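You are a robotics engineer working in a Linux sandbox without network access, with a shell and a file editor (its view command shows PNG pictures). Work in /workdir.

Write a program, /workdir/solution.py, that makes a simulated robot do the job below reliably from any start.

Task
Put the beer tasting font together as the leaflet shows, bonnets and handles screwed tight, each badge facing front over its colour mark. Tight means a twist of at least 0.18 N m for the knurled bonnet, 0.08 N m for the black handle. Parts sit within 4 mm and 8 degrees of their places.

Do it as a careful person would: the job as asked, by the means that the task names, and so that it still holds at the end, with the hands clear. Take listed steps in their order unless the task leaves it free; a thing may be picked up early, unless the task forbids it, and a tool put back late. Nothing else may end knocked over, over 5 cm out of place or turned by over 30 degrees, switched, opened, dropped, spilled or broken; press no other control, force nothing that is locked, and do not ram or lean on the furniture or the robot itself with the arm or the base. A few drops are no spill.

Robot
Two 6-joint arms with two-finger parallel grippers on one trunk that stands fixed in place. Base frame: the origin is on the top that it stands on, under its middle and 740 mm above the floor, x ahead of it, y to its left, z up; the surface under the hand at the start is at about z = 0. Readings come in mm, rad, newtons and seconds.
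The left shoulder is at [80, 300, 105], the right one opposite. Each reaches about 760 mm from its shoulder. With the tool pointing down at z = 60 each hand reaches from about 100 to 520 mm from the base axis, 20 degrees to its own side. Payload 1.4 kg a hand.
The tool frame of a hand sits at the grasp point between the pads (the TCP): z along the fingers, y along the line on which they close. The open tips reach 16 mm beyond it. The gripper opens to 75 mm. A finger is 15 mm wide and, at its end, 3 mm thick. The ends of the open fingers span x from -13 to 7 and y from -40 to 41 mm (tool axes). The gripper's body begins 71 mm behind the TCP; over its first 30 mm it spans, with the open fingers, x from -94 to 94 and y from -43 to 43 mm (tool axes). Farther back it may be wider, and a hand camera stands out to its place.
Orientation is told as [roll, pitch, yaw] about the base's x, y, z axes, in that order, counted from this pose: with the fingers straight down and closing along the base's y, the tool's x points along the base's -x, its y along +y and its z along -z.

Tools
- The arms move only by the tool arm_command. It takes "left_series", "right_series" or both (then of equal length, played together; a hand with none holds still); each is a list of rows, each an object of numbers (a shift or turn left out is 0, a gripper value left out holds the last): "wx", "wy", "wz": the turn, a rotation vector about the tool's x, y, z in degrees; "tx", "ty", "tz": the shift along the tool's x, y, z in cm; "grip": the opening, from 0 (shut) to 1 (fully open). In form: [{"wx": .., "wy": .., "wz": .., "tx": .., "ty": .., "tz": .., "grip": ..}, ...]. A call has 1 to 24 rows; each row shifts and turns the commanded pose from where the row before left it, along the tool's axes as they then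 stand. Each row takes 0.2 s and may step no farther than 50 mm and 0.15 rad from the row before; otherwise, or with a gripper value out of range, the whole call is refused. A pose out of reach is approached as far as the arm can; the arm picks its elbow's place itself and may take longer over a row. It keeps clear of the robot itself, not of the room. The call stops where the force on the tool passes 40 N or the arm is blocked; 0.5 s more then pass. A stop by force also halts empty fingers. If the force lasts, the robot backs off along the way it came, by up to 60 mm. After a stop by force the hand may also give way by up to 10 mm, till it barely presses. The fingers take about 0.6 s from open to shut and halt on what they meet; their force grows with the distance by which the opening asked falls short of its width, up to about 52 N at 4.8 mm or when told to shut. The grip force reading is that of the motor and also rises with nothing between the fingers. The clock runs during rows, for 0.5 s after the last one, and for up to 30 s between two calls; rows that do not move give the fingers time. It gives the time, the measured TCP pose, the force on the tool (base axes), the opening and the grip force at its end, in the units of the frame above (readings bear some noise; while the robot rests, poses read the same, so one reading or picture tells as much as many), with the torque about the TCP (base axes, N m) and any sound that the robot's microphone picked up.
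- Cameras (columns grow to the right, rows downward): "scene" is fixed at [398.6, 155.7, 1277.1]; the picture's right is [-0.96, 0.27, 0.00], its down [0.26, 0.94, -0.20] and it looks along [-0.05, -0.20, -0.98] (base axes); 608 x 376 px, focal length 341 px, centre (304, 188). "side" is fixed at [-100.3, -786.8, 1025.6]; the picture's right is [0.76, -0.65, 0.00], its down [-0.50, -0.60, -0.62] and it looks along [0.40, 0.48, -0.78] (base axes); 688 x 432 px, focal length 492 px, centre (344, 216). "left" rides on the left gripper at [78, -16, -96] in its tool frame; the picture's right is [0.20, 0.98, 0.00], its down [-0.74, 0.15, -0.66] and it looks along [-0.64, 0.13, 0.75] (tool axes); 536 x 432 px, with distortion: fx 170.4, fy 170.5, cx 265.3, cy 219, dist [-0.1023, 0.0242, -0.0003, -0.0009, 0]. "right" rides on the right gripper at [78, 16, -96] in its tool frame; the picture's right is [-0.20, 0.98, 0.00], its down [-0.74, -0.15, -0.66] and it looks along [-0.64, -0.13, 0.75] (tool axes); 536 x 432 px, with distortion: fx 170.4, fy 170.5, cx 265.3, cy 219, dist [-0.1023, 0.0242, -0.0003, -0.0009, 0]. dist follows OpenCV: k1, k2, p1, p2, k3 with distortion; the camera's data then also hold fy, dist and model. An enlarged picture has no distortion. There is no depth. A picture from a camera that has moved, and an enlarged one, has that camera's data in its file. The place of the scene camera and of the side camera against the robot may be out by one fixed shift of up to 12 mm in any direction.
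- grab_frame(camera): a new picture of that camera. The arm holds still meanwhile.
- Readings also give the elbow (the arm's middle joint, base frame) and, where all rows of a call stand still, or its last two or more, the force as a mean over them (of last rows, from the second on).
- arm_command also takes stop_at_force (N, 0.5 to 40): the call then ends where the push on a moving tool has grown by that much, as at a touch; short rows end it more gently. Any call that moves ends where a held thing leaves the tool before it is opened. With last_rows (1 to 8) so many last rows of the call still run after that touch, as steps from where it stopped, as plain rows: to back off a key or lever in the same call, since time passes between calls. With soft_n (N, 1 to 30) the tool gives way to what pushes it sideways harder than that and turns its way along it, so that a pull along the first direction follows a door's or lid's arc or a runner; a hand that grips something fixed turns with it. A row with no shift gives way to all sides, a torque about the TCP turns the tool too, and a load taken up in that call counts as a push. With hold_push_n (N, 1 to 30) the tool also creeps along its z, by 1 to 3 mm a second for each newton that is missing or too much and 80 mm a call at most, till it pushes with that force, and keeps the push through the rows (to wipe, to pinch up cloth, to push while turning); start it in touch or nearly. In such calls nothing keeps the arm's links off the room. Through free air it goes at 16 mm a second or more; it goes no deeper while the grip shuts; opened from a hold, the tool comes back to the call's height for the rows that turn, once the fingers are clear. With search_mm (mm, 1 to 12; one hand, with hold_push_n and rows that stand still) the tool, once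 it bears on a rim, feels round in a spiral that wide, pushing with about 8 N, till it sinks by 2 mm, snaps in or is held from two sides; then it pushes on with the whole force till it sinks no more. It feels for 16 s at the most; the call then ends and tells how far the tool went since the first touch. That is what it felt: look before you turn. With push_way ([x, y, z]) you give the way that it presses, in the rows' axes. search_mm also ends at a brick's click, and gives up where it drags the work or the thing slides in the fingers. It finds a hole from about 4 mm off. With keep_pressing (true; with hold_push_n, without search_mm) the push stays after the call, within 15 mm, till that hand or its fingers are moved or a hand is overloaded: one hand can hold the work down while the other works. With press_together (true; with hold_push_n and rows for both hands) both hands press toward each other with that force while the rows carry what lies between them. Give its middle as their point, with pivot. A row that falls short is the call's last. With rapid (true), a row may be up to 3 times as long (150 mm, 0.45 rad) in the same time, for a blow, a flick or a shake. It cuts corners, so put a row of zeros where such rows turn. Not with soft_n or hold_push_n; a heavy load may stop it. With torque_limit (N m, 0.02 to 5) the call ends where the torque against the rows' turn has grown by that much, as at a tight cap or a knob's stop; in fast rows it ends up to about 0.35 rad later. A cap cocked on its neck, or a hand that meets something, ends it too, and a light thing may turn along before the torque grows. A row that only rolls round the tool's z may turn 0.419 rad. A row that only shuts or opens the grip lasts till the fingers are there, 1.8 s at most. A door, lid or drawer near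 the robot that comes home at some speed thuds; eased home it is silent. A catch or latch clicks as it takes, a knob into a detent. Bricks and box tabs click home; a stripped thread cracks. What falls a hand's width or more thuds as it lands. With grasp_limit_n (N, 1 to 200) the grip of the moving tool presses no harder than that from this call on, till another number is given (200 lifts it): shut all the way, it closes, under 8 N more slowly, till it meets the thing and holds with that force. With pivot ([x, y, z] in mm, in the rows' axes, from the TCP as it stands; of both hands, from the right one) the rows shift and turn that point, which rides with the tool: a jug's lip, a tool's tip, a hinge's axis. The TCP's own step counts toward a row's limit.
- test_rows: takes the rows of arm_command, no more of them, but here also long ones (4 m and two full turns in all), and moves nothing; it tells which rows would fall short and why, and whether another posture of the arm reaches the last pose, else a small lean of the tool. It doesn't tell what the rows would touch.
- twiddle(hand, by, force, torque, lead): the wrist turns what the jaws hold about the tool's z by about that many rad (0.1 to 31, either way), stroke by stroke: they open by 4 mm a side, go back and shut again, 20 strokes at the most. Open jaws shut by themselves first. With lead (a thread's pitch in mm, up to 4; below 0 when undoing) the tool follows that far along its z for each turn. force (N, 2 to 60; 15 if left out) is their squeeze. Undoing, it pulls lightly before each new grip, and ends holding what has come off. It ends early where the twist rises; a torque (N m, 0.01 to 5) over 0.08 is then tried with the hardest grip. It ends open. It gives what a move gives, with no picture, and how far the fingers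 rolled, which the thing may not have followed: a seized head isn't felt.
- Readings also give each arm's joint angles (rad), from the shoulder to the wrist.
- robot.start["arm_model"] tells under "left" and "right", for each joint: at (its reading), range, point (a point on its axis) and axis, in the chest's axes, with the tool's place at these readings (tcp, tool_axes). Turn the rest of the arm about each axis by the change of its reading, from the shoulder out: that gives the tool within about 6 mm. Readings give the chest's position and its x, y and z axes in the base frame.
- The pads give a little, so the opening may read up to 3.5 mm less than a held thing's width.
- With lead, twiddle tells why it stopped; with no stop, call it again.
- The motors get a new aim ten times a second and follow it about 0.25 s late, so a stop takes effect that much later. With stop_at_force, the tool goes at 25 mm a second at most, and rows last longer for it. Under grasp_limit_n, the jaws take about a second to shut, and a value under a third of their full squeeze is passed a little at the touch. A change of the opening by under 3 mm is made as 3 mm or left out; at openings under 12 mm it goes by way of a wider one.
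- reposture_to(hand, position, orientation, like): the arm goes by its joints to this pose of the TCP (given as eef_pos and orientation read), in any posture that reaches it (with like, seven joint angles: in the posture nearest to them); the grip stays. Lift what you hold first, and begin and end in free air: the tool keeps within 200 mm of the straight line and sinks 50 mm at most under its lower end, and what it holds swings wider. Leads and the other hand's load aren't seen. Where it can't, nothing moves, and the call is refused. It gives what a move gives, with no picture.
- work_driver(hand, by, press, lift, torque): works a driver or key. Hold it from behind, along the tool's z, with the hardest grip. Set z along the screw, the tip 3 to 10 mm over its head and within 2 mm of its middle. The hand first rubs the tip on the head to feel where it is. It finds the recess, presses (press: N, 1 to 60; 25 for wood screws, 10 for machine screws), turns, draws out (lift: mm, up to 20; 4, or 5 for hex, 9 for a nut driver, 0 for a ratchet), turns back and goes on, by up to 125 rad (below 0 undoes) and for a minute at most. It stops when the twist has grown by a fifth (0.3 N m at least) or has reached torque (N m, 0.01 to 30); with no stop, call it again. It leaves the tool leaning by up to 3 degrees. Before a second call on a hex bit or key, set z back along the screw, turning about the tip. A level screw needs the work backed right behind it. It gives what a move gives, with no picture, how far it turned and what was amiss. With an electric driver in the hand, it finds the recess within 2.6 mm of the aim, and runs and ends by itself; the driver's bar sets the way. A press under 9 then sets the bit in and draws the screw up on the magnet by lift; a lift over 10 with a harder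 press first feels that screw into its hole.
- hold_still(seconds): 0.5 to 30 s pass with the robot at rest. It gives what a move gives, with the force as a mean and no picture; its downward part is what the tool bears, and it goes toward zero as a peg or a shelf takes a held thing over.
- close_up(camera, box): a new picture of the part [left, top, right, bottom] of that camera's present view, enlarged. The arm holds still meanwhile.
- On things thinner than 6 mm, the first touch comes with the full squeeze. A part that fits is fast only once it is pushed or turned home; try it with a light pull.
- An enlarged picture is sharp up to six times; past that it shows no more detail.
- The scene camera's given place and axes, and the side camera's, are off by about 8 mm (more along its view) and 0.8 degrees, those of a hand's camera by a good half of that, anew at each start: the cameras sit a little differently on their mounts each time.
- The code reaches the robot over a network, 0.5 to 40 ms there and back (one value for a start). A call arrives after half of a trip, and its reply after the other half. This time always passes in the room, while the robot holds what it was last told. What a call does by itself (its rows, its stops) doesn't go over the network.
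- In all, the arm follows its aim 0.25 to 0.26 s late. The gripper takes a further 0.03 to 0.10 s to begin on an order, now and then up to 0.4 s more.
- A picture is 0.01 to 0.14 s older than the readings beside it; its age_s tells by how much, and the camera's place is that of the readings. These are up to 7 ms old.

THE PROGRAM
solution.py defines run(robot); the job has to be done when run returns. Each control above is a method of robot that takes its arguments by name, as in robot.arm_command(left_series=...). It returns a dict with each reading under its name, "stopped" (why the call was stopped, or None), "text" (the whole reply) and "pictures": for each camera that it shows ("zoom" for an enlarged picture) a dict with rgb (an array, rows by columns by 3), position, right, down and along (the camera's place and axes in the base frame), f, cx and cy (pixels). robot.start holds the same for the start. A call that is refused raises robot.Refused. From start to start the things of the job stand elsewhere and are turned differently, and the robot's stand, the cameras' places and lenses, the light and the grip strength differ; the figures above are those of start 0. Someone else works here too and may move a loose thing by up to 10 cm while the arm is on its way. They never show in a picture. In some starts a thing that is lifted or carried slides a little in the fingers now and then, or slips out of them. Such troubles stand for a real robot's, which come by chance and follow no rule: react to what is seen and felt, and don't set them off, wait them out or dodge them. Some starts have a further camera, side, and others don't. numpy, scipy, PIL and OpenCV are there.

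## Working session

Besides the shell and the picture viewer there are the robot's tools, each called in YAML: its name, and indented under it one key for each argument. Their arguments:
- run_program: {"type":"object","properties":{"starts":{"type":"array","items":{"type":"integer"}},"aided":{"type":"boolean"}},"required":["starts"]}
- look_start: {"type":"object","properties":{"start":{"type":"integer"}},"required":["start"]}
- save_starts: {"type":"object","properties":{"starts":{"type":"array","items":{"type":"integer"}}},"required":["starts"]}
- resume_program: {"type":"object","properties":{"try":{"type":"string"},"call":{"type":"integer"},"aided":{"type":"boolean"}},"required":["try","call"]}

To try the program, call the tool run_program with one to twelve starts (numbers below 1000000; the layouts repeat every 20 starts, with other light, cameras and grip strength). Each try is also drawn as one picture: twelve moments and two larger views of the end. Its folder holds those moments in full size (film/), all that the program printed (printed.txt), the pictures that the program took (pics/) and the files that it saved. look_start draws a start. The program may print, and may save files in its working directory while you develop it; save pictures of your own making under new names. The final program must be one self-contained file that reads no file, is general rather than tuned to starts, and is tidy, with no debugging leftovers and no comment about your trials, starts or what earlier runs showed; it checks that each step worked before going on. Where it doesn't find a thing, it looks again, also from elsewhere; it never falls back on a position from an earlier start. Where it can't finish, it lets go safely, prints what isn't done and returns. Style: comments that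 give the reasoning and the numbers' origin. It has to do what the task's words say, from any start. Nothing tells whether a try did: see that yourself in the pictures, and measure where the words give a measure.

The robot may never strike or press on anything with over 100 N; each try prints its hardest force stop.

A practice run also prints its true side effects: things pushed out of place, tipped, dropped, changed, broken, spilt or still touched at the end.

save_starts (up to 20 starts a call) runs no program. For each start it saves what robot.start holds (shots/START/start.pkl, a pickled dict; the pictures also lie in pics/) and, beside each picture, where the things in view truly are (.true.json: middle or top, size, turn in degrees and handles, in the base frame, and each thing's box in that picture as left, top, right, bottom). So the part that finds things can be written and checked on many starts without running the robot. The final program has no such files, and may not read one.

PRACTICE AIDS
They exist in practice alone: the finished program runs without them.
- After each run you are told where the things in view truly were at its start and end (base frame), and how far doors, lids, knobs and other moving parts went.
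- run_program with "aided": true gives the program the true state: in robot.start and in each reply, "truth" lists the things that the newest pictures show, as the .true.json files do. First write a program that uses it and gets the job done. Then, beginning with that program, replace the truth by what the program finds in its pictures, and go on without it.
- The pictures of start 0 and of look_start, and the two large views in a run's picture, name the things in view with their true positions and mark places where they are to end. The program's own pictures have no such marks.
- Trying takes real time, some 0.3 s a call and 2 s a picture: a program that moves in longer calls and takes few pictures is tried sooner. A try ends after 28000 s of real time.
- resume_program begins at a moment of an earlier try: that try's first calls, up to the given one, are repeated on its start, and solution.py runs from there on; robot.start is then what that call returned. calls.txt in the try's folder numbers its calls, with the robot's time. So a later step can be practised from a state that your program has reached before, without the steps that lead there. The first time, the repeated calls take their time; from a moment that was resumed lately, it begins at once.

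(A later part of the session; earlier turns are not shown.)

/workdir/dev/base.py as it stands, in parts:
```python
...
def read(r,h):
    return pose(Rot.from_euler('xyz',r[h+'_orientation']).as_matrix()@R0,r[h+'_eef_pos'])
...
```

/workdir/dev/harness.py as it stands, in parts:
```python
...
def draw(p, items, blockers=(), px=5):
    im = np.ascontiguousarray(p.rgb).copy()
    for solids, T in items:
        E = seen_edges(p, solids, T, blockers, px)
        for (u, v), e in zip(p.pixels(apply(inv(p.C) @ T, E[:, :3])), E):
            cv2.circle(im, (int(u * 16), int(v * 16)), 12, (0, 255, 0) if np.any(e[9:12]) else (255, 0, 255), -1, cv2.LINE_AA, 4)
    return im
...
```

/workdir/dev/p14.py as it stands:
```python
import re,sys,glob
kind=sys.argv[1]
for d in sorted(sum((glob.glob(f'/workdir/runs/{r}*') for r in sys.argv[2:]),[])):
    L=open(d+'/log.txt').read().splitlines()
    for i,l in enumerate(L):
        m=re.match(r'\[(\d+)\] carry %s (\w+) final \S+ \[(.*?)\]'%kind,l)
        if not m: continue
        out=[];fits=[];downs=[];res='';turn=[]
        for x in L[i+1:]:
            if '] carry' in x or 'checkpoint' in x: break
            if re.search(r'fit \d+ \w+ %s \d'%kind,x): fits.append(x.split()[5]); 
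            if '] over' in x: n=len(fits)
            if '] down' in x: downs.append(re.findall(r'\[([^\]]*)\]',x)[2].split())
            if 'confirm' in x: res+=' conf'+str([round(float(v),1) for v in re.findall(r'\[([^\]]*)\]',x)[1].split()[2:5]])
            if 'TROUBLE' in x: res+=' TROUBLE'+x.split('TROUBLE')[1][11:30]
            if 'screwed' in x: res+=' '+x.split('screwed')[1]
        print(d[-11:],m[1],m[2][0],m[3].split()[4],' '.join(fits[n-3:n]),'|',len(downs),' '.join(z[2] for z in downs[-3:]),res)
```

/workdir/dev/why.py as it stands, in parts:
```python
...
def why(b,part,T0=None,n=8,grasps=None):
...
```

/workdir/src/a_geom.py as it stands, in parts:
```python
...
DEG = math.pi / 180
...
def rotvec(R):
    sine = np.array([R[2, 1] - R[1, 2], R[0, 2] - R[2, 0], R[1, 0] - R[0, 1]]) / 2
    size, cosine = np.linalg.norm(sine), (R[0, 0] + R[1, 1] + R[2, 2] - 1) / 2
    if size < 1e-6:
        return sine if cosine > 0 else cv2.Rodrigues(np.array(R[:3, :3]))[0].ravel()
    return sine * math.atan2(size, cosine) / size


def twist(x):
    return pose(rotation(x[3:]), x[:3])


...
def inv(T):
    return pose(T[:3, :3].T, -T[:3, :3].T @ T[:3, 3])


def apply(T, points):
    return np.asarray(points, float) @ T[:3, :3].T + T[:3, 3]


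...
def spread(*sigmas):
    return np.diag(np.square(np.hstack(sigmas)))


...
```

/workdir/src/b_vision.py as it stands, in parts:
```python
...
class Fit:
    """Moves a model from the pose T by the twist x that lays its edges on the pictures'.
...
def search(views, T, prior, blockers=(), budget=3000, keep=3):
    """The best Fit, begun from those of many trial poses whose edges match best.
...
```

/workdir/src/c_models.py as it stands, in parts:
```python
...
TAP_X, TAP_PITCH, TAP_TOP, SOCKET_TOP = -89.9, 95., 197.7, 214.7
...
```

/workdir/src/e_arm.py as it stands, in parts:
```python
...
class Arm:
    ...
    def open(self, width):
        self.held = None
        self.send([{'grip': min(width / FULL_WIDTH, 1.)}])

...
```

```bash
cd /workdir && python dev/p14.py bonnet 040 041 | awk '{print $(NF-5),$(NF-4),$(NF-3),$NF}' | tr '\n' ';' | cut -c1-1800; echo; ./lg 041_start69 715 765 -m | cut -c1-200; ./lg 041_start68 336 470 -m | grep -v "rub\|down" | cut -c1-260
```

```text
0.73 conf[0.1, 0.0, 1110;0.58 conf[0.0, 0.1, 1099;0.8 conf[0.1, 0.0, 1111;1.24 conf[0.3, 0.0, 1094;0.5 conf[0.1, 0.1, 1112;0.16 conf[0.2, -0.0, 1101;0.5 conf[0.0, -0.1, 1109;2.7 conf[0.2, 0.1, 1095;0.7 conf[0.2, -0.1, 1104;0.59 conf[-0.1, 0.1, 1111;0 TROUBLE slipped the;TROUBLE is not wa;1.25 conf[0.0, 0.1, 1117;2.9 conf[0.6, 0.1, 1111;0.47 conf[-0.0, 0.0, 1099;0.55 conf[0.2, -0.1, 1096;0.29 conf[0.2, -0.0, 1113;0.58 conf[0.7, 0.1, 1115;0.53 conf[0.3, 0.0, 1109;0.69 conf[0.5, -0.0, 1116;2.52 conf[0.1, -0.1, 1096;0.69 conf[0.2, -0.1, 1104;0.86 conf[0.4, -0.0, 1093;0.67 conf[0.1, -0.1, 1109;0.74 conf[-0.0, 0.1, 1126;0.66 conf[0.2, -0.0, 1128;0.36 conf[0.1, 0.2, 1116;0.25 conf[0.1, 0.1, 1107;0.22 conf[0.2, 0.0, 1103;0.55 conf[0.1, -0.1, 1112;0.67 conf[0.1, -0.1, 1106;2.3 conf[0.1, -0.2, 1107;2.12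 conf[0.1, -0.0, 1107;0.89 conf[0.2, 0.1, 1102;0.19 conf[0.1, -0.2, 1102;0.39 conf[0.2, 0.1, 1102;0.36 conf[-0.0, -0.0, 1096;2.33 conf[0.0, -0.1, 1096;0.65 conf[0.2, -0.2, 1115;0.07 conf[-0.1, -0.1, 1115;0.25 conf[0.1, -0.1, 1142;TROUBLE is not wa;0.3 conf[-0.0, -0.1, 1111;0.69 conf[0.3, -0.0, 1108;0.46 conf[0.3, -0.0, 1115;0.3 conf[0.0, 0.0, 1105;-0.06 conf[0.1, 0.2, 1094;0.33 conf[0.2, -0.3, 1104;0.33 conf[0.1, 0.1, 1101;0.1 conf[0.1, -0.1, 1103;0.39 conf[0.1, 0.1, 1105;0.33 conf[0.0, 0.2, 1115;0.75 conf[0.3, 0.2, 1096;0.54 conf[0.3, 0.1, 1103;0.25 conf[-0.0, -0.1, 1111;TROUBLE is not wa;1.05 conf[0.0, -0.1, 1111;0.29 conf[0.0, -0.2, 1114;0.24 conf[0.3, -0.1, 1114;0.54 conf[0.1, -0.1, 1112;0.42 conf[0.3, -0.2, 1116;0.84 conf[0.3, 0.1, 1091;0.74 conf[0.1, 0.1, 1112;0.05 conf[0.0, -0.1, 1102;

 #191boa.89/131 #192bon.38/103 #193bon.34/64 #194bon.37/68 #195fon.61/80 #196bon.41/55 #197bon.42/56
[729] over [-0.43 -0.41 11.55]
[731] second look 0.46 #198fon.62/72 #199bon.41/52 #200bon.40/52
[736] over [-0.17 -0.11 8.85]
[737] down [0. 0. 0.] [0.74 -1.73 4.14] [-0.6, 1.0, -0.4]
[738] down [0. 0. 0.] [-0.55 -1.33 0.25] [-0.2, -0.8, 0.4] #201fon.61/109 #202bon.24/59 #203fon.77/122 #204bon.16/17^3 #205fon.63/150 #206bon.15/24^2
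[753] TROUBLE the bonnet is not where it was put #207fon.74/115 #208bon.24/40^2 #209fon.70/150 #210bon.70/74
[760] found bonnet [229.25 -167.17 7.65] [-0. 0.01 1. ]
[760] carry bonnet right final 0.94 [-2. 0. 20. 0. 2.5 0. ] 0 #211fon.61/116 #212bon.84/139

[344] second look 0.3 #103fon.57/210^2 #104pin.71/85
[344] confirm pin [-0.02 -0.03 -0.16 0.1 0.05 0. ]
[344] checkpoint 344
[344] checkpoint 344
[344] carry washer left final 0.99 [-2.9 0. 15.6 0. 2.5 0. ] 0 #105boa.85/320 #106was.85/72 #107boa.77/299 #108was.91/114 #109boa.50/212 #110was.70/106 #111was.58/57 #112fon.46/333^2 #113was.63/39
[363] over [-0.26 0.13 42.03] #114fon.48/327 #115was.65/38
[368] over [0. -0.33 40.04]
[383] TROUBLE the washer does not go in #116fon.49/342 #117was.68/37
[389] over [0.21 0.13 42.2 ] #118fon.49/335 #119was.61/35
[393] over [-0.35 -0.26 39.08]
[408] TROUBLE the washer does not go in #120fon.52/356 #121was.65/38
[416] over [-0.35 -0.44 43.52] #122fon.51/343 #123was.62/35
[420] over [0.67 0.12 40.06]
[435] TROUBLE the washer does not go in #124boa.85/325 #125was.61/35
[440] over [0.17 -0.23 22.39] #126boa.75/294 #127was.60/36
[443] over [-0.29 0.26 20.43]
[449] TROUBLE the washer does not go in #128boa.80/264 #129was.88/86
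[452] found washer [328.16 206.83 21.04] [0. 0. 1.]
[452] carry washer left final 0.99 [-2.9 0. 15.6 0. 2.5 0. ] 0 #130boa.76/216 #131was.84/81 #132boa.73/277 #133was.88/111 #134boa.69/247 #135was.78/115 #136was.62/59 #137fon.47/338^2 #138was.65/40
```

```bash
cd /workdir && ./vz 1 3 041_start69:192,200,202 041_start68:114,115,122; ./lg 041_start68 344 640 -q | cut -c1-150; ./lg 041_start68 368 383 -a | cut -c1-100 | grep down
```

```text
[344] second look 0.3 c0.2 ck344 ck344
[344] carry washer left final 0.99 [-2.9 0. 15.6 0. 2.5 0. ] 0 #109boa.50/212 #112fon.46/333^2 #114fon.48/327 r37.0 r36.7 r36.8 r36.8 r36.7 r36.9 r37.
[383] TROUBLE the washer does not go in #116fon.49/342 #118fon.49/335 r36.5 r36.4 r36.8 r36.6 r36.8 r36.9 r36.9 r36.7 r36.6 r36.7 r36.7 r36.4
[408] TROUBLE the washer does not go in r36.8 r36.8 r36.9 r36.5 r36.6 r36.7 r36.8 r36.8 r36.7 r36.5 r36.8 r36.7
[435] TROUBLE the washer does not go in
[449] TROUBLE the washer does not go in
[452] found washer [328.16 206.83 21.04] [0. 0. 1.]
[452] carry washer left final 0.99 [-2.9 0. 15.6 0. 2.5 0. ] 0 #137fon.47/338^2 #139fon.47/326 c0.3 ck490
[490] carry washer right final 0.99 [-2.9 0. 15.6 0. 2.5 0. ] 0 #147boa.21/119 #148was.29/48 c0.2 ck531
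[531] carry washer right final 0.67 [-4.4 0. 17.7 0. 2.4 0. ] 0.5
[545] TROUBLE the fingers missed the washer
[557] found washer [400.45 218.2 20.37] [0. 0. 1.]
[557] carry washer right final 0.67 [-4.4 0. 17.7 0. 2.4 0. ] 0.5
[566] slid parts board -3 0.31 #171was.41/42^3 #172was.55/53^8 #174was.29/18 #177was.50/18 r40.3 r40.2 r40.3 r40.3 r40.0 r40.1 r39.9 r40.0 r40.1 r40.0
[604] TROUBLE the washer does not go in
[607] second look 0.41 #180was.46/26 #182was.37/17 r40.1 r40.0 r39.9 r39.8 r39.6 r40.0 r39.8 r39.8 r39.6 r39.6 r39.9 r39.3
[627] TROUBLE the washer does not go in #185was.31/14 #186was.37/30^4 #188was.45/35 r36.6 r36.5 r36.3
[369] down [0. 0. 0.] [0.35 -1.36 37.28] [2.8, -0.8, 3.4]
[370] down [0. 0. 0.] [1.4 -1.94 37.01] [1.4, -1.1, 4.7]
[371] down [1.6 -1.2 0. ] [1.31 -1.83 36.75] [-3.7, 3.9, -5.3]
[372] down [-1.6 1.2 0. ] [-0.56 -0.32 36.8 ] [3.8, -1.7, 5.4]
[373] down [0.9 1.2 0. ] [0.81 1.04 36.83] [-5.1, 2.8, -4.1]
[374] down [-0.9 -1.2 0. ] [-0.57 -0.36 36.7 ] [-0.4, 1.0, 0.7]
[375] down [2.8 -2.1 0. ] [2.22 -1.62 36.87] [2.6, -1.7, 4.8]
[376] down [-2.8 2.1 0. ] [-1.97 0.37 36.97] [4.6, -3.2, 7.4]
[377] down [-0.5 3.5 0. ] [-0.58 2.2 36.68] [1.3, -0.7, 3.6]
[378] down [3.5 0.5 0. ] [1.36 1.56 36.8 ] [-2.7, 1.2, -1.7]
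[379] down [0.5 -3.5 0. ] [0.77 -1.6 36.88] [-2.3, 2.1, -1.1]
[380] down [-3.5 -0.5 0. ] [-2.29 -0.41 36.83] [1.8, -0.7, 3.5]
[381] down [-4. 3. 0.] [-3.14 1.67 36.7 ] [1.4, -1.3, 3.4]
[382] down [4. -3. 0.] [1.69 -2.23 36.51] [-6.6, 3.9, -5.1]
```

View /tmp/a.png

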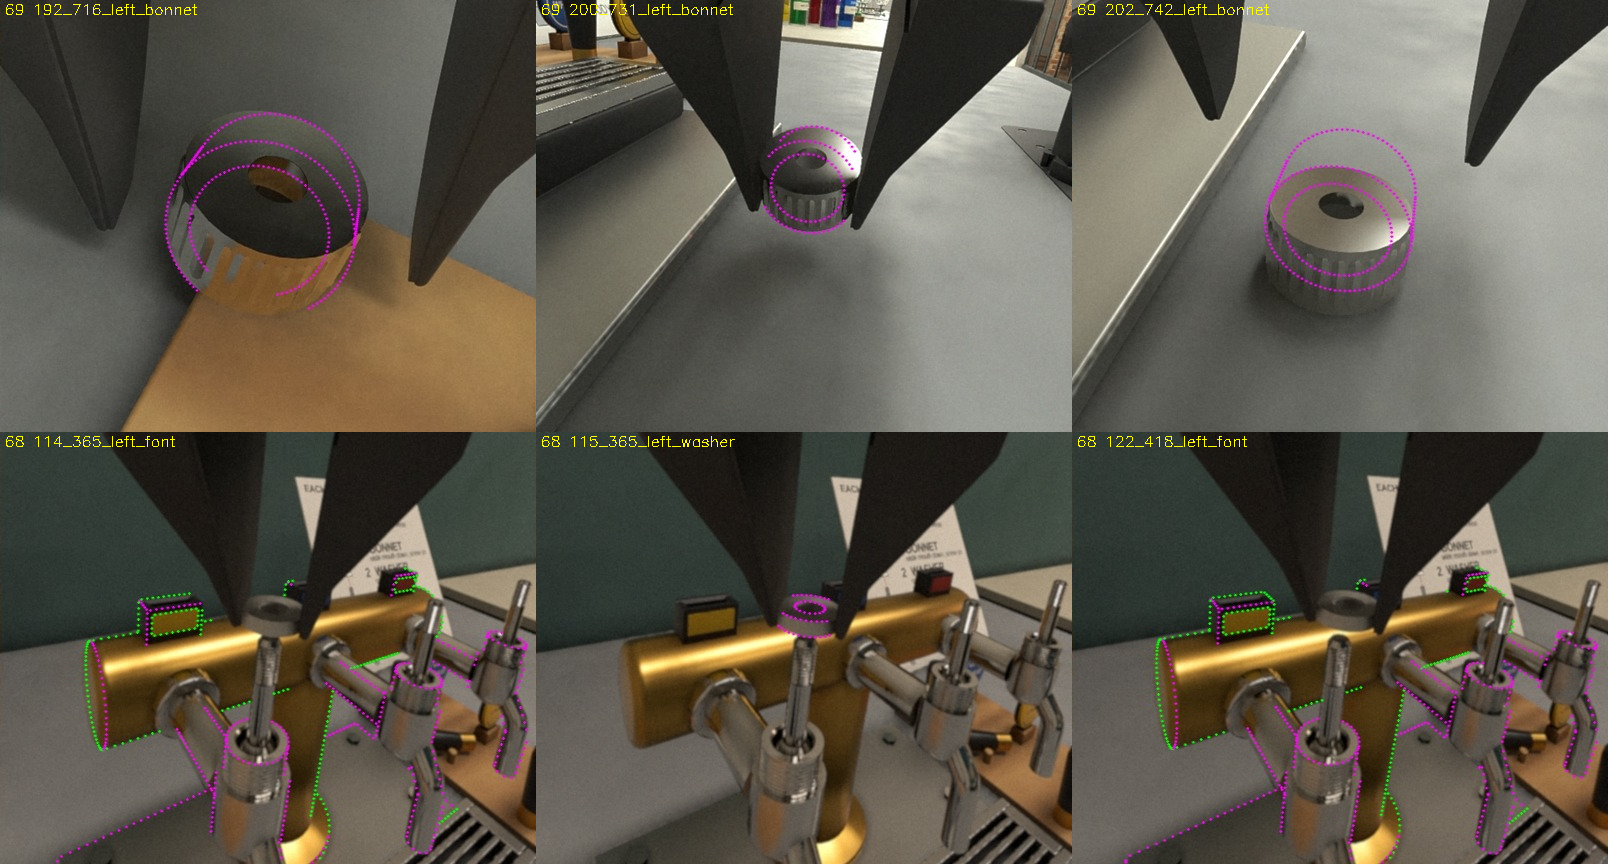

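```bash
cd /workdir && grep "font" runs/041_start68/log.txt | grep left | sed -n 1,40p | cut -c1-130; cat > dev/p16.py <<'E'
exec(open('/workdir/dev/why.py').read())
d='/workdir/runs/041_start68/fits/'
ims=[]
for n in (112,114,122,139):
    f=ld(d+f'{n:03d}.pkl');t=f['thing']
    for sel in (slice(0,2),slice(0,1),slice(1,2)):
        fit=search([(p,t.solids) for p in f['pictures'][sel]],f['T'],spread(3,3,3,.015,.015,.015),f['blockers'],budget=15000,keep=8)
        print(n,sel,round(fit.score,2),round(fit.hits),fit.x[:3].round(1),(fit.x[3:]/DEG).round(2),'tap moved',(apply(fit.T,(TAP_X,95,238))-apply(f['T'],(TAP_X,95,238))).round(1),flush=True)
        if sel.start==1: ims.append(draw(f['pictures'][1],[(t.solids,fit.T)],f['blockers'])[::-1,::-1])
cv2.imwrite('/tmp/a.png',np.hstack([cv2.imread(glob.glob(d+'114_*jpg')[0])[:,:536]]+[i[...,::-1] for i in ims[1:3]]))
E
python dev/p16.py; sed -n 1,140p src/d_hand.py
```

```text
[26] fit 9 left font 0.60 381 x [-0.77 -2.14  8.38] [-0.25 -1.57 -1.83] sd [0.36 0.54 0.52]
[29] fit 10 left font 0.60 359 x [-3.9  -3.65 -3.06] [-0.03  0.44 -0.37] sd [0.4  0.52 0.59]
[125] fit 41 left font 0.66 149 x [ 1.49 -0.29  0.98] [-0.03 -0.11 -0.  ] sd [0.29 0.38 0.44]
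[133] fit 43 left font 0.61 219 x [0.45 0.17 0.36] [ 0.07 -0.02 -0.04] sd [0.23 0.31 0.4 ]
[149] fit 46 left font 0.59 357 x [0.24 0.39 0.18] [-0.03 -0.02  0.07] sd [0.42 0.38 0.36]
[153] fit 48 left font 0.58 120 x [-1.86 -1.69 -0.96] [-0.4   0.33 -0.13] sd [0.88 0.79 0.56]
[162] fit 49 left font 0.60 216 x [0.97 0.81 0.35] [ 0.02 -0.08  0.07] sd [0.47 0.51 0.38]
[220] fit 63 left font 0.55 162 x [-0.36 -0.55 -0.13] [-0.05 -0.05 -0.07] sd [0.49 0.49 0.42]
[228] fit 64 left font 0.62 147 x [-0.82 -0.88  0.87] [-0.17 -0.17 -0.27] sd [0.64 0.53 0.6 ]
[246] fit 73 left font 0.49 367 x [-1.5  -2.42  1.21] [ 0.03 -0.02 -0.31] sd [0.4  0.28 0.3 ]
[251] fit 75 left font 0.48 350 x [ 0.31 -0.06  0.34] [ 0.02 -0.05 -0.02] sd [0.36 0.3  0.25]
[263] fit 77 left font 0.46 387 x [0.5  0.61 0.02] [-0.03  0.01 -0.  ] sd [0.3  0.28 0.21]
[280] fit 86 left font 0.52 356 x [ 0.47 -0.36  0.62] [-0.02 -0.12 -0.08] sd [0.38 0.27 0.21]
[286] fit 88 left font 0.51 341 x [0.48 0.83 0.08] [ 0.02 -0.03  0.06] sd [0.33 0.24 0.19]
[299] fit 90 left font 0.48 385 x [ 0.39  0.71 -0.11] [-0.01  0.03  0.04] sd [0.29 0.22 0.14]
[316] fit 99 left font 0.57 193 x [-0.94 -1.19  0.17] [-0.07  0.01 -0.14] sd [0.43 0.39 0.26]
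[324] fit 101 left font 0.53 205 x [0.01 0.1  0.14] [-0.03 -0.02  0.  ] sd [0.37 0.36 0.21]
[344] fit 103 left font 0.57 210 x [ 0.93  1.7  -0.46] [ 0.16 -0.08  0.22] sd [0.55 0.81 0.39]
[360] fit 112 left font 0.46 333 x [-0.81 -2.22  0.74] [-0.07 -0.03 -0.26] sd [0.42 0.36 0.29]
[365] fit 114 left font 0.48 327 x [ 0.47 -0.24  0.39] [-0.03 -0.05 -0.02] sd [0.36 0.34 0.26]
[386] fit 116 left font 0.49 342 x [0.56 0.44 0.15] [ 0.02 -0.05 -0.01] sd [0.3  0.3  0.25]
[391] fit 118 left font 0.49 335 x [0.98 0.84 0.17] [-0.01 -0.04  0.06] sd [0.28 0.31 0.24]
[411] fit 120 left font 0.52 356 x [-0.16 -0.    0.01] [ 0.02 -0.   -0.03] sd [0.28 0.3  0.25]
[418] fit 122 left font 0.51 343 x [0.5  0.27 0.13] [-0.03 -0.01  0.05] sd [0.27 0.31 0.24]
[468] fit 137 left font 0.47 338 x [-0.85 -1.73  0.29] [-0.08  0.01 -0.2 ] sd [0.36 0.33 0.28]
[473] fit 139 left font 0.47 326 x [ 0.46 -0.19  0.42] [-0.03 -0.06 -0.03] sd [0.34 0.33 0.25]
[490] fit 141 left font 0.54 350 x [-0.18  0.3  -0.51] [ 0.03  0.04 -0.02] sd [0.27 0.29 0.22]
[681] fit 198 left font 0.45 291 x [-0.3  -1.66  0.58] [-0.09 -0.06 -0.17] sd [0.35 0.33 0.31]
[688] fit 200 left font 0.51 313 x [ 0.18 -0.04  0.23] [-0.   -0.03 -0.01] sd [0.28 0.31 0.27]
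[702] fit 202 left font 0.55 349 x [ 0.38  1.06 -0.56] [0.02 0.05 0.08] sd [0.28 0.3  0.18]
[705] fit 204 left font 0.53 249 x [1.65 2.32 0.23] [ 0.1  -0.08  0.22] sd [0.5  0.35 0.24]
[708] fit 206 left font 0.56 256 x [ 0.   -0.16 -0.07] [-0.03  0.02  0.02] sd [0.47 0.34 0.21]
[712] fit 208 left font 0.57 270 x [0.17 0.03 0.13] [-0.05  0.    0.04] sd [0.42 0.32 0.19]
[907] fit 236 left font 0.54 62 x [-0.29 -1.06  0.28] [-0.09  0.02 -0.05] sd [0.7  0.46 0.67]
[914] fit 238 left font 0.36 42 x [-0.03  0.12 -0.19] [0.02 0.01 0.  ] sd [0.73 0.54 0.67]
[923] fit 240 left font 0.56 87 x [1.64 1.5  0.21] [-0.04 -0.26  0.29] sd [3.17 1.1  1.42]
[1074] fit 274 left font 0.48 67 x [-0.14 -1.18  0.5 ] [-0.09 -0.04 -0.05] sd [1.69 1.1  0.77]
[1077] fit 276 left font 0.52 91 x [-0.41 -0.51 -0.11] [-0.03  0.06 -0.06] sd [1.2  0.65 0.35]
[1081] fit 278 left font 0.62 132 x [0.54 0.91 0.05] [ 0.06 -0.04  0.08] sd [0.9  0.51 0.24]
112 slice(0, 2, None) 0.52 362 [0.3 0.2 0.4] [ 0.16 -0.11 -0.17] tap moved [ 0.1 -0.2  0.5]
112 slice(0, 1, None) 0.54 118 [ 0.6 -0.4 -0. ] [ 0.15  0.06 -0.09] tap moved [ 0.9 -0.8  0.3]
112 slice(1, 2, None) 0.52 246 [0.1 0.4 0.4] [ 0.19 -0.07 -0.18] tap moved [ 0.1 -0.1  0.6]
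114 slice(0, 2, None) 0.53 350 [ 0.5 -0.2  0.4] [-0.02 -0.11 -0.08] tap moved [ 0.1 -0.   0.2]
114 slice(0, 1, None) 0.56 125 [ 0.5 -0.1  0.3] [ 0.03  0.02 -0.01] tap moved [ 0.6 -0.2  0.4]
114 slice(1, 2, None) 0.52 230 [ 0.3 -0.2  0.5] [-0.03 -0.08 -0.09] tap moved [0.1 0.  0.3]
122 slice(0, 2, None) 0.52 348 [ 0.1 -0.3  0. ] [-0.1   0.03  0.03] tap moved [ 0.2  0.  -0.1]
122 slice(0, 1, None) 0.55 122 [ 0.2 -0.1 -0.1] [-0.02  0.08  0.07] tap moved [ 0.4 -0.1 -0. ]
122 slice(1, 2, None) 0.53 232 [-0.1 -0.4  0.1] [-0.11  0.05 -0.01] tap moved [ 0.1  0.1 -0. ]
139 slice(0, 2, None) 0.52 352 [ 0.4 -0.2  0.5] [-0.03 -0.15 -0.11] tap moved [-0.1  0.1  0.2]
139 slice(0, 1, None) 0.54 122 [ 0.4 -0.1  0.1] [ 0.02 -0.07 -0.02] tap moved [ 0.2 -0.2  0.1]
139 slice(1, 2, None) 0.53 236 [ 0.1 -0.2  0.5] [-0.04 -0.13 -0.15] tap moved [-0.1  0.2  0.2]


# ======================================================================== the hand's shape
# Tool axes; y counts from a pad's face. Measured in pictures of the gripper: each finger is a
# triangle with a straight edge on the camera's side and a long wing on the other.

FINGER = np.array([[7, 0, 16], [-6, 0, 16], [7, 3.4, 16], [-6, 3.4, 16], [14, 0, -66],
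                   [13, 26, -52], [13, 26, -70], [-50, 0, -38], [-50, 12, -38], [-50, 20, -70], [-50, 0, -70]])
WING = np.array([[x, y, z] for x, z in ((-50, -38), (-50, -70), (-90, -63), (-90, -70)) for y in (0, 14)])
PAD_CORNER = np.array([7., 0., 16.])
FULL_WIDTH = 75.


def hand_solids(width, margin):
    fingers = [Hull((part + [0, width / 2, 0]) * [1, s, 1], margin) for part in (FINGER, WING) for s in (-1, 1)]
    return fingers + [Box((-94, -46, -64), (14, 46, -110), weight=0), upright(-44, 0, -200, -110, 38, weight=0)]


def finger_edges(width, eye):
    """The fingers' outlines as the hand's camera, at eye, sees them against the table."""
    lines = []
    for s in (-1, 1):
        def line(a, b, outward, weight=1.):
            a, b = ((np.array(p) + [0, width / 2, 0]) * [1, s, 1] for p in (a, b))
            lines.append(Line(a, b, np.array(outward) * [1, s, 1], DARK, weight))

        beside = s * eye[1] - width / 2
        line((9.7, 8.1, -18.5), (11.6, 19.45, -48), Y)
        for y in (.6, 1.1):
            line((7, y, 16), (7, y + .3, 16), Z, 2.)
        if beside < -5:
            line((7.1, 3.5, 13.5), (9.4, 6.85, -13.5), Y)
            if width > 10:
                line((-6.2, -.3, 14), (-50.5, 2.2, -38), -Y)
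        elif beside > 5 and width > 10:
            line((7, -.75, 14), (15.3, 2.4, -48), -Y)
    return lines


@functools.lru_cache(maxsize=64)
def hand_balls(width, eye):
    """Points with radii that cover the hand and its camera, for keeping clear of things."""
    balls = []
    for z in (16, 8, 0, -10, -20, -30, -40, -50, -60, -68):
        wing, edge = np.interp(-z, [-16, 38, 52, 63], [-6, -50, -64, -90]), np.interp(-z, [-16, 68], [7, 14])
        thick = np.interp(-z, [-16, 16, 52], [3.4, 7.5, 26])
        for x in np.linspace(wing, edge, int((edge - wing) / 11) + 2):
            outside = min(thick, np.interp(x, [-90, -50, 13], [14, 20, 26]))
            balls += [(x, s * (width / 2 + y), z, 0) for s in (-1, 1) for y in (0, outside)]
    balls += [(x, y, -84, 13) for x in np.linspace(-80, 0, 6) for y in (-31, -10, 10, 31)]
    balls += [(-88, y, -67, 8) for y in (-24, -12, 0, 12, 24)]
    balls += [(-44, 0, z, r) for z, r in ((-112, 34), (-140, 36), (-166, 42))]
    lens = np.add(eye, [7, 0, -9])
    balls += [(*lens, 30)] + [(*(lens + t * ([-13, 0, -122] - lens)), 14) for t in (.35, .55, .75)]
    return np.array(balls)


def find_mount(pictures, widths, nominal):
    """The camera's pose in the tool's axes, from pictures of the fingers at several openings.
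    It is within 13 mm and about half a degree of the nominal one."""
    for picture in pictures:
        picture.C = nominal.copy()
    views = [(p, finger_edges(w, nominal[:3, 3])) for p, w in zip(pictures, widths)]
    fit = search(views, np.eye(4), spread([5.5] * 3, [.003] * 3))
    return inv(fit.T) @ nominal, fit.score


# ======================================================================== the arm's errors

class Doubts:
    """The covariance of a Kalman filter over the errors of both arms and both boards."""

    SLOTS = {'left': slice(0, 30), 'right': slice(30, 60), 'parts board': slice(60, 66), 'handle board': slice(66, 72)}

    def __init__(self):
        self.cov = np.zeros((72, 72))

    def renew(self, name, cov, keep=0.):
        """Of name's errors the share keep stays, and new ones with this covariance are added."""
        shares = np.ones(72)
        shares[self.SLOTS[name]] = keep
        self.cov = self.cov * np.outer(shares, shares)
        self.cov[self.SLOTS[name], self.SLOTS[name]] += cov

    def learn(self, rate, prior, fit):
        """A fit found the twist rate @ errors + others, of covariance prior. Returns the errors."""
        gain = self.cov @ rate.T @ np.linalg.inv(prior)
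        self.cov -= gain @ (prior - fit.cov) @ gain.T
        return {name: gain[slot] @ fit.x for name, slot in self.SLOTS.items()}


class Posture:
    """Where the tool truly is at given joint readings, learnt from sightings of known things.

    x holds the joints' zero errors, the base's and the tool's offsets, the joints' give under
    gravity, and a rest that holds only near the last sighting. Together they reach 20 mm and
    6 degrees; what is left after a few sightings is about a millimetre."""

    ZERO, BASE, TOOL, GIVE, NEAR = slice(0, 6), slice(6, 12), slice(12, 18), slice(18, 24), slice(24, 30)
    NEAR_SIGMA = (.0015, .0015, .0015, .0025, .0025, .0025)
    DOUBT = spread((.015, .015, .02, .04, .04, .05), (15, 15, 8, .02, .02, .015),
                   [1.2] * 3, [.008] * 3, (0, .001, .0015, .005, .005, 0), NEAR_SIGMA)
    BASE_PIVOT = shift(400, 0, 0)

    def __init__(self, hand, doubts):
        self.hand, self.doubts, self.last = hand, doubts, np.zeros(6)
        self.x = np.zeros(30)
        self.x[self.GIVE] = 0, .001, .001, .002, 0, 0
        doubts.renew(hand, self.DOUBT)

    def nearness(self, q):
        return math.exp(-((q - self.last) ** 2).sum() / .5)

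    def bent(self, q):
        load = gravity_torques(*chain(self.hand, q))
        return q + self.x[self.ZERO] + load * self.x[self.GIVE] + self.nearness(q) * self.x[self.NEAR]

    def base(self):
        return self.BASE_PIVOT @ twist(self.x[self.BASE]) @ inv(self.BASE_PIVOT)

    def tool(self, q):
        return self.base() @ chain(self.hand, self.bent(q))[2] @ twist(self.x[self.TOOL])

    def joints(self, T):
        """The readings at which the tool truly is at T."""
        q = want = solve_joints(self.hand, inv(self.base()) @ T @ inv(twist(self.x[self.TOOL])))
        for _ in range(2):
            q = q + want - self.bent(q)
        return q

    def move_to(self, q):
        """Prepares for a sighting at q. Returns the tool's world twist per unit of each error."""
        if not np.array_equal(q, self.last):
            keep = np.ones(30)
            keep[self.NEAR] = self.nearness(q)
            self.x, self.last = self.x * keep, q
            self.doubts.renew(self.hand, spread([0] * 24, self.NEAR_SIGMA) * (1.05 - keep[-1] ** 2), keep)
        points, axes, T = chain(self.hand, self.bent(q))
        J = adjoint(self.base()) @ np.hstack([np.cross(points, axes), axes]).T
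        return np.hstack([J, adjoint(self.BASE_PIVOT), adjoint(self.tool(q)), J * gravity_torques(points, axes, T), J])
```

View /tmp/a.png

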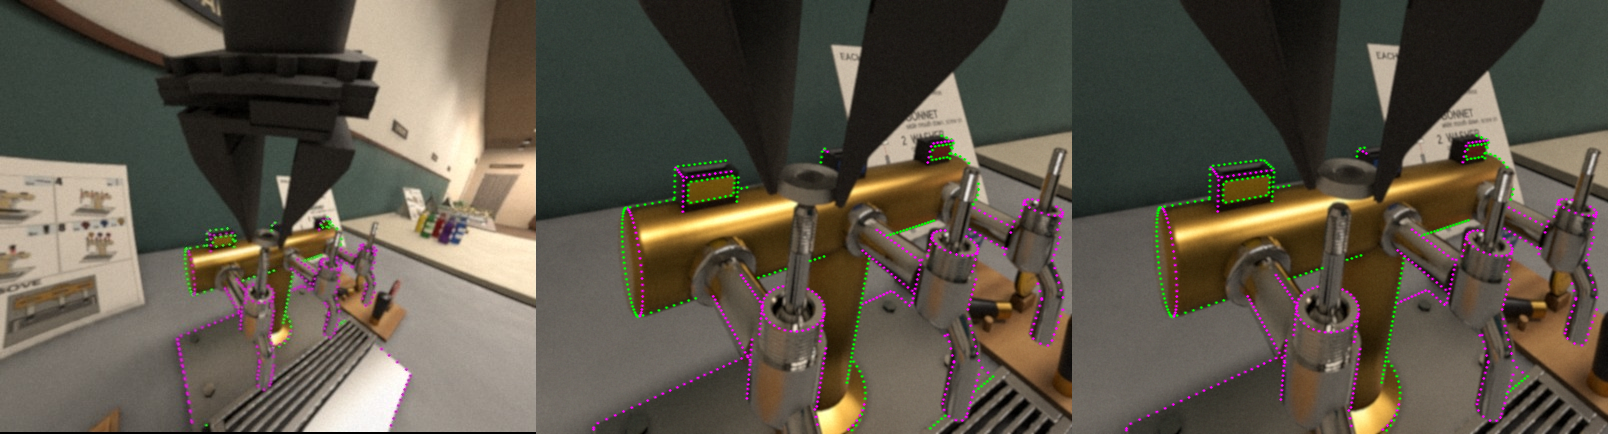

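```bash
cd /workdir && grep "font" runs/041_start68/log.txt | grep right | awk '{printf "%s ", $6}'; echo; cat > dev/p16.py <<'E'
exec(open('/workdir/dev/why.py').read())
d='/workdir/runs/041_start68/fits/'
ims=[]
for n in (114,122):
    f=ld(d+f'{n:03d}.pkl');t=f['thing'];views=[(p,t.solids) for p in f['pictures']]
    print([p.f for p in f['pictures']])
    rng=np.random.default_rng(0);res=[];C=f['pictures'][0].C
    for k in range(60):
        # camera moves, far field stays
        x=rng.normal(0,1,6)*[3,3,3,.01,.01,.01];T=C@twist(x)@inv(C)@f['T']
        fit=Fit(views,T,spread(3,3,3,.015,.015,.015),np.geomspace(16,4,6),f['blockers'])
        res.append(fit)
    res.sort(key=lambda r:-r.merit)
    for fit in res[:6]: print(n,round(fit.score,2),round(fit.hits),'tap moved',(apply(fit.T,(TAP_X,95,238))-apply(f['T'],(TAP_X,95,238))).round(1),(rotvec((inv(f['T'])@fit.T)[:3,:3])/DEG).round(2),flush=True)
    ims.append(draw(f['pictures'][1],[(t.solids,res[0].T)],f['blockers'])[::-1,::-1])
cv2.imwrite('/tmp/a.png',cv2.resize(np.hstack([i[...,::-1] for i in ims]),None,fx=1.6,fy=1.6,interpolation=cv2.INTER_CUBIC))
E
python dev/p16.py
```

```text
0.75 0.76 0.73 0.62 0.78 0.66 0.65 0.59 0.64 0.66 0.67 0.67 0.63 0.68 0.66 0.61 0.62 0.61 0.59 0.53 0.51 0.66 0.73 0.65 0.60 0.60 0.59 0.48 0.46 0.61 0.70 0.76 0.72 0.66 0.65 0.67 0.75 0.67 0.70 0.68 0.74 0.57 0.46 0.50 0.58 0.62 0.60 0.68 0.65 0.62 0.59 0.65 0.63 0.66 0.67 0.62 0.70 0.60 0.55 0.64 
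[170.4, 378.1]
114 0.53 349 tap moved [ 0.  -0.   0.5] [ 0.08 -0.04 -0.08]
114 0.53 349 tap moved [ 0.2 -0.1  0.3] [ 0.04 -0.07 -0.08]
114 0.53 348 tap moved [ 0.3 -0.1  0.2] [-0.02 -0.06 -0.11]
114 0.53 350 tap moved [-0.1  0.1  0.3] [-0.01 -0.18 -0.08]
114 0.52 349 tap moved [ 0.2 -0.1  0.1] [-0.04 -0.11 -0.11]
114 0.52 348 tap moved [ 0.3 -0.2  0.1] [-0.02 -0.09 -0.11]
[170.4, 377.6]
122 0.53 350 tap moved [ 0.2  0.  -0.1] [-0.06  0.06  0.02]
122 0.52 347 tap moved [ 0.3 -0.  -0.2] [-0.13  0.02 -0.01]
122 0.52 345 tap moved [ 0.3  0.  -0.1] [-0.12  0.07 -0.01]
122 0.52 345 tap moved [ 0.4 -0.1 -0.3] [-0.13  0.03 -0.02]
122 0.52 344 tap moved [0.2 0.1 0.1] [-0.03  0.08  0.01]
122 0.52 347 tap moved [-0.1  0.2  0. ] [-0.12 -0.09  0.01]
```

View /tmp/a.png

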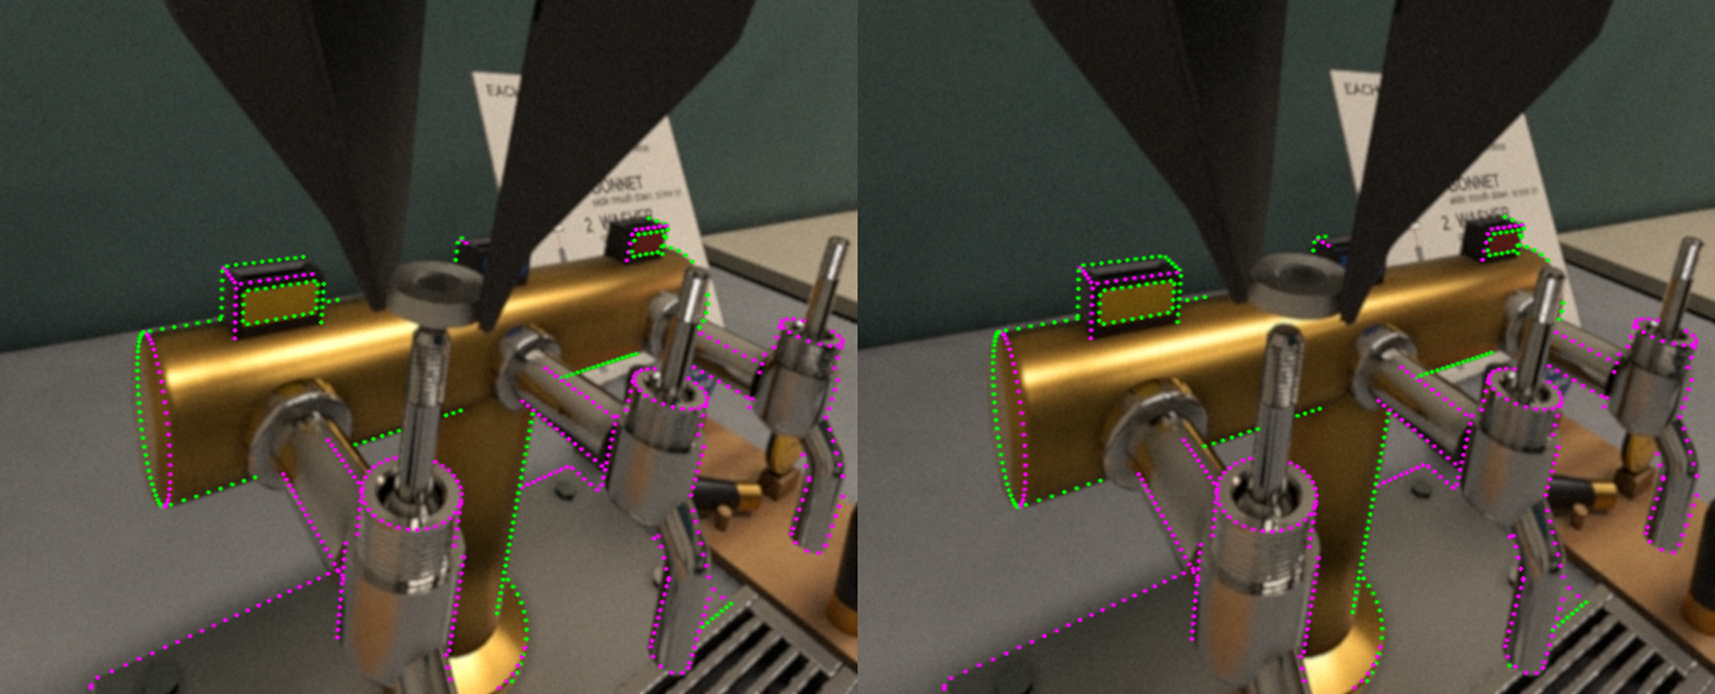

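```bash
cd /workdir && ./lg 041_start63 100 230 -m | cut -c1-220 | grep -v touch | head -24;  ./lg 041_start63 430 640 -q | cut -c1-160 | tail -14; ./lg 041_start79 1250 1750 -q | cut -c1-200
```

```text
 #34tra.79/122
[107] second look 0.58 #35fon.72/196^2 #36tra.78/125
[112] over [0.13 -0.42 17.85] #37fon.56/194 #38tra.63/99
[117] over [0.35 -0.49 14.6 ]
[118] down [0. 0. 0.] [-0.3 -0.01 9.45] [1.1, -1.7, -0.6]
[119] down [0. 0. 0.] [-0.97 1.54 3.24] [3.4, -4.8, 0.3]
[120] down [0. 0. 0.] [-0.41 1.63 1.8 ] [1.9, -4.3, 1.9]
[121] down [0. 0. 0.] [0.55 1.77 2.28] [4.2, -8.5, 4.8]
[122] then [-3.06 -1.14 2.73 -0.01 0. -0. ] [2.6, -5.0, 2.2]
[123] then [-1.46 -0.55 5.94 -0. 0.01 -0. ] [-4.1, 9.8, -1.6]
[124] then [1.62 -0.81 5.34 -0. 0. -0. ] [-2.7, 4.9, -0.5] #39fon.62/359^2 #40tra.23/91
[134] riding 1 [0.32 0.33 0.36] [3.91 0.63 4.42 0. -0.03 -0. ] #41fon.65/349 #42tra.42/125^5
[138] confirm tray [-1.19 -4.71 0.14 -0.13 0.17 0.27]
[138] tray 2.7 34.5
[138] poke left 0.4448121890314351 (np.float64(-0.2617993877991494), np.float64(0.8203047484373349), 0) #43fon.59/169^2
[162] riding 1 [0.35 0.23 0.41] [4.18 0.29 4.43 0. -0.03 0. ] #46fon.66/255 #47tra.44/129^3
[166] confirm tray [-0.55 2.64 -0.04 0.07 -0.33 -0.38]
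[166] tray 3.6 3.6
[166] poke left 0.9292739077650172 (np.float64(-0.5235987755982988), np.float64(0.8203047484373349), 0) #48fon.56/254^2
[189] riding 1 [0.39 0.22 0.46] [4.17 -0.38 4.52 -0. -0.03 0.01]
[190] tray 4.2 3.3
[190] poke left 0.47100607471541933 (np.float64(0.0), np.float64(0.8203047484373349), 0) #51fon.65/194
[214] riding 1 [0.34 0.22 0.41] [4.04 0.47 4.4 0. -0.03 0. ] #54fon.60/238 #55tra.42/128^2
[218] confirm tray [-1. 2.24 -0.02 0.01 -0.28 -0.44]
[444] second look 0.52 #89tra.36/98
[459] riding 1 [0.38 0.19 0.39] [4.28 0.29 4.46 -0. -0.03 0. ]
[462] second look 0.46
[462] slid tray 35 0.51 c30.8
[463] tray 35.0 4.8
[486] second look 0.54
[486] riding 1 [0.32 0.29 0.56] [3.03 -0.13 4.48 -0. -0.03 0. ]
[487] tray 3.0 4.4
[512] riding None [0.64 0.25 0.28] [-0.39 -2.12 0.2 0. 0. -0. ]
[513] tray -0.4 2.4 ck513
[513] carry grid right final 0.79 [27. 0. 22.5 0. 3.1 0. ] 0.06666666666666667 #103gri.56/210^11 #104fon.72/189^4 #105gri.40/185^7 #106gri.48/176 #108gri.47/173
[580] riding -1 [0.6 0.31 0.76 0.76 0.36 0.37] [0. -1.62 3.05 0.01 0.02 0. ] c1.9
[619] riding None [0.69 0.58 0.4 0.35 0.39 0.37] [0. -0.64 0.33 -0. 0. 0. ] ck620
[620] carry pin right final 0.99 [-1.9 0. 57.1 0. 2.5 0. ] 0

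[1263] stopped stopped in row 4 (right hand): the torque grew by the amount asked; the commanded pose is now the measured one t21!
[1268] stopped stopped in row 2 (right hand): the torque grew by the amount asked; the commanded pose is now the measured one t2!
[1271] screwed 2 1081 ck1271 ck1271
[1271] carry red badge right final 0.65 [-5.3 4.7 53.7 -0.3 2.3 -0.7] 0 #297boa.20/35 #299boa.32/106 #301boa.28/90 c0.4 ck1311
[1311] carry yellow badge right final 0.0 [-6. -4.4 53.3 0.3 2.2 0.7] 0 #310boa.12/25 #311bad.67/213^5 #312boa.17/39 #314boa.28/95^2 r13.4 r12.3 r12.0 r11.8 r12.2 r10.4 r7.9 r7.5 r7.3 r7.3 r7.6 r7.7
[1360] TROUBLE the yellow badge does not go in
[1371] second look 0.53 r12.2 r12.0 r12.3 r12.5 r12.7 r12.4 r12.3 r12.3 r12.4 r12.5 r12.8 r13.9
[1388] TROUBLE the yellow badge does not go in r12.2 r12.2 r12.5 r12.6 r12.8 r12.3 r12.9 r12.5 r12.4 r12.7 r13.2 r14.3
[1419] TROUBLE the yellow badge does not go in #329boa.29/98^4 #331boa.29/102^4 r15.3 r15.2 r14.9 r15.2 r14.9 r14.9 r15.3 r15.5 r15.5 r15.2 r15.2 r15.4
[1455] TROUBLE the yellow badge does not go in #333boa.31/92^3 #334bad.31/118^9 #335boa.42/112^3
[1462] found yellow badge [393.26 -403.71 46.22] [0.07 0.02 1. ]
[1462] carry yellow badge right final 0.0 [-6. -4.4 53.3 0.3 2.2 0.7] 0 #337boa.26/54 #339boa.32/72 #341boa.39/125
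[1491] second look 0.36 r12.6 r11.9 r12.1 r12.4 r12.6 r12.8 r12.8 r12.9 r12.9 r13.1 r14.4 r14.2
[1508] TROUBLE the yellow badge does not go in
[1519] second look 0.5 r11.4 r11.3 r11.5 r11.4 r11.6 r11.2 r11.6 r11.8 r11.3 r11.6 r12.1 r13.4
[1537] TROUBLE the yellow badge does not go in
[1548] second look 0.5 r12.6 r12.5 r12.8 r12.6 r12.7 r12.6 r13.6 r13.4 r13.0 r12.9 r13.3 r13.9
[1570] TROUBLE the yellow badge does not go in #356boa.30/102^4 #358boa.31/108^4 r14.5 r6.6 r6.0 r5.8 r5.8 r5.5 r5.5
[1604] TROUBLE the yellow badge does not go in #360boa.39/137^2
[1607] found yellow badge [388.54 -402.7 48.94] [0.01 -0. 1. ]
[1607] carry yellow badge right final 0.0 [-6. -4.4 53.3 0.3 2.2 0.7] 0 #362boa.39/77 #364boa.43/104
[1616] slid handle board 3 0.49
[1633] second look 0.48 #372bad.24/12 #373bad.25/12 r12.4 r12.1 r12.0 r12.7 r13.4 r12.4 r12.5 r12.2 r12.0 r12.4 r14.6 r14.5
[1654] TROUBLE the yellow badge does not go in
[1657] second look 0.27 #377bad.00/0 #378bad.00/0 r12.8 r12.5 r12.7 r12.4 r12.6 r12.4 r13.2 r13.2 r12.9 r13.0 r14.3 r14.5
[1681] TROUBLE the yellow badge does not go in
[1690] second look 0.45 #382bad.00/0 #383bad.00/0 r12.7 r12.6 r13.0 r13.2 r13.2 r12.7 r13.3 r13.2 r13.0 r12.7 r14.0 r14.3
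[1708] TROUBLE the yellow badge does not go in #384boa.85/290^4 r12.6 r12.7 r13.0 r13.2 r13.2 r12.7 r12.8 r12.7 r12.6 r12.6 r12.9 r13.2
[1737] TROUBLE the yellow badge does not go in #388boa.43/163 #389bad.05/25
[1743] slid handle board -5 0.55
[1744] found yellow badge [351.75 -384.68 13. ] [-0.41 0.91 0. ]
[1744] TROUBLE no arm can bring the yellow badge to its place
[1747] found yellow badge [352.17 -384.95 12.96] [-0.41 0.91 0. ]
[1747] TROUBLE no arm can bring the yellow badge to its place
[1747]  steps[0][1](bench)
[1747]  bring(bench, goal, done)
[1747]  carry = next_carry(bench, goal)
[1747] <run_path>.Stuck: no arm can bring the yellow badge to its place ck1747 ck1749
```

```bash
cd /workdir && ./vf 041_start79 .75 318 319 321; cp /tmp/a.png /tmp/a1.png; ./vz .75 3 041_start63:40,45,50; python -c "
import cv2,numpy as np
a=cv2.imread('/tmp/a1.png');b=cv2.imread('/tmp/a.png');w=max(a.shape[1],b.shape[1])
cv2.imwrite('/tmp/a.png',np.vstack([np.pad(i,((0,0),(0,w-i.shape[1]),(0,0))) for i in (a,b)]))"; ./lg 041_start79 1325 1361 -a | cut -c1-120 | tail -44 | grep -v rub; ./lg 041_start63 138 290 -a | grep -A0 "touch\|tray [0-9-]\+\.[0-9] [0-9.]*$" | cut -c1-80 | head -24
```

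```text
[1329] fit 316 right yellow badge 0.66 155 x [0.31 -0.52 -0.43] [-0.97 -0.48 0.1 ] sd [0.84 0.42 0.11]
[1333] fit 317 right font 0.53 105 x [1. 1.08 0.56] [0.11 -0.12 0.01] sd [0.75 0.57 0.33]
[1333] fit 318 right yellow badge 0.84 141 x [0.22 0.07 -0. ] [0.05 -0.2 -0.03] sd [1.17 1.08 0.18]
[1338] over [-0.29 -0.03 23.23]
[1340] fit 319 right font 0.51 122 x [0.22 0.12 0.3 ] [0.03 -0.02 -0.01] sd [0.67 0.53 0.25]
[1340] fit 320 right yellow badge 0.86 59 x [0.14 0.04 0.03] [0.04 -0.14 -0.09] sd [2.18 1.86 0.42]
[1341] over [-0.11 0.07 20.96]
[1342] down [0. 0. 0.] [0.13 -0.01 14.63] [1.3, 2.1, 1.3]
[1343] down [0. 0. 0.] [1.39 -0.33 13.08] [-1.5, 0.3, -1.7]
[1344] down [0. 0. 0.] [0.66 1.07 13.4 ] [5.0, 3.0, 5.7]
[1345] down [2. -0.2 0. ] [2.29 -0.88 12.33] [-5.3, -4.2, -5.4]
[1346] down [2. -0.2 0. ] [2.04 -0.94 12.32] [-1.8, -0.1, -0.1]
[1347] down [-2. 0.2 0. ] [0.61 0.03 12.03] [2.2, 1.1, 3.2]
[1348] down [0.1 1.5 0. ] [0.46 0.27 11.83] [-1.2, -0.9, -1.5]
[1349] down [-0.1 -1.5 0. ] [1.87 -1.46 12.23] [-1.9, -0.9, -2.1]
[1350] down [3.5 -0.3 0. ] [2.4 -1.2 11.1] [-1.8, -0.9, -0.8]
[1351] down [3.5 -0.3 0. ] [2.87 -1.11 10.39] [-2.0, -0.6, 2.1]
[1352] down [-3.5 0.3 0. ] [0.47 -0.19 8.18] [4.0, 1.5, 1.7]
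[1353] down [-3.5 0.3 0. ] [0.31 -0.02 7.92] [3.2, 1.9, 1.4]
[1354] down [-2.3 2.7 0. ] [-0.08 0.58 7.54] [0.9, -0.9, 0.4]
[1355] down [2.7 2.3 0. ] [0.31 1.06 7.34] [-2.9, -1.4, -1.5]
[1356] down [2.3 -2.7 0. ] [1.14 -0.76 7.32] [0.1, 0.4, 0.1]
[1357] down [-2.7 -2.3 0. ] [-0. 0.23 7.62] [5.2, 3.9, 2.1]
[1358] down [-5. 0.4 0. ] [-0.38 -0.04 7.65] [5.7, 1.9, 1.4]
[1359] down [5. -0.4 0. ] [1.24 -0.42 7.7 ] [-3.5, -3.0, -4.0]
[1360] TROUBLE the yellow badge does not go in
[138] tray 2.7 34.5
--
[150] touch [0.64 0.32 1.79] [-0.2, -0.3, 0.3]
[151] touch [-0.09 0.03 -4.36] [-3.4, 4.3, -0.5]
[152] touch [1.47 -0.6 -4.93] [0.5, -0.6, -0.5]
--
[166] tray 3.6 3.6
--
[177] touch [2.07 -2.37 5.93] [3.5, -3.5, 1.8]
[178] touch [4.36 0.9 2.66] [-0.1, 4.2, 1.5]
[179] touch [4.36 0.9 2.76] [-0.2, 2.8, 1.3]
[180] touch [4.14 -4.19 3.25] [1.0, -3.8, 0.5]
--
[190] tray 4.2 3.3
--
[202] touch [0.33 -0.07 1.66] [-0.6, -2.0, 0.5]
[203] touch [0.22 -0.08 -3.37] [-2.5, 2.3, 1.0]
[204] touch [1.39 0.67 -6.08] [0.6, -4.5, 0.7]
--
[218] tray 3.0 3.5
--
[230] touch [2.97 -2.46 3.64] [-0.6, 0.8, 1.6]
[231] touch [4.37 -0.8 0.57] [-1.8, 3.4, 0.0]
[232] touch [4.38 -0.69 0.67] [-0.4, 1.6, 0.2]
```

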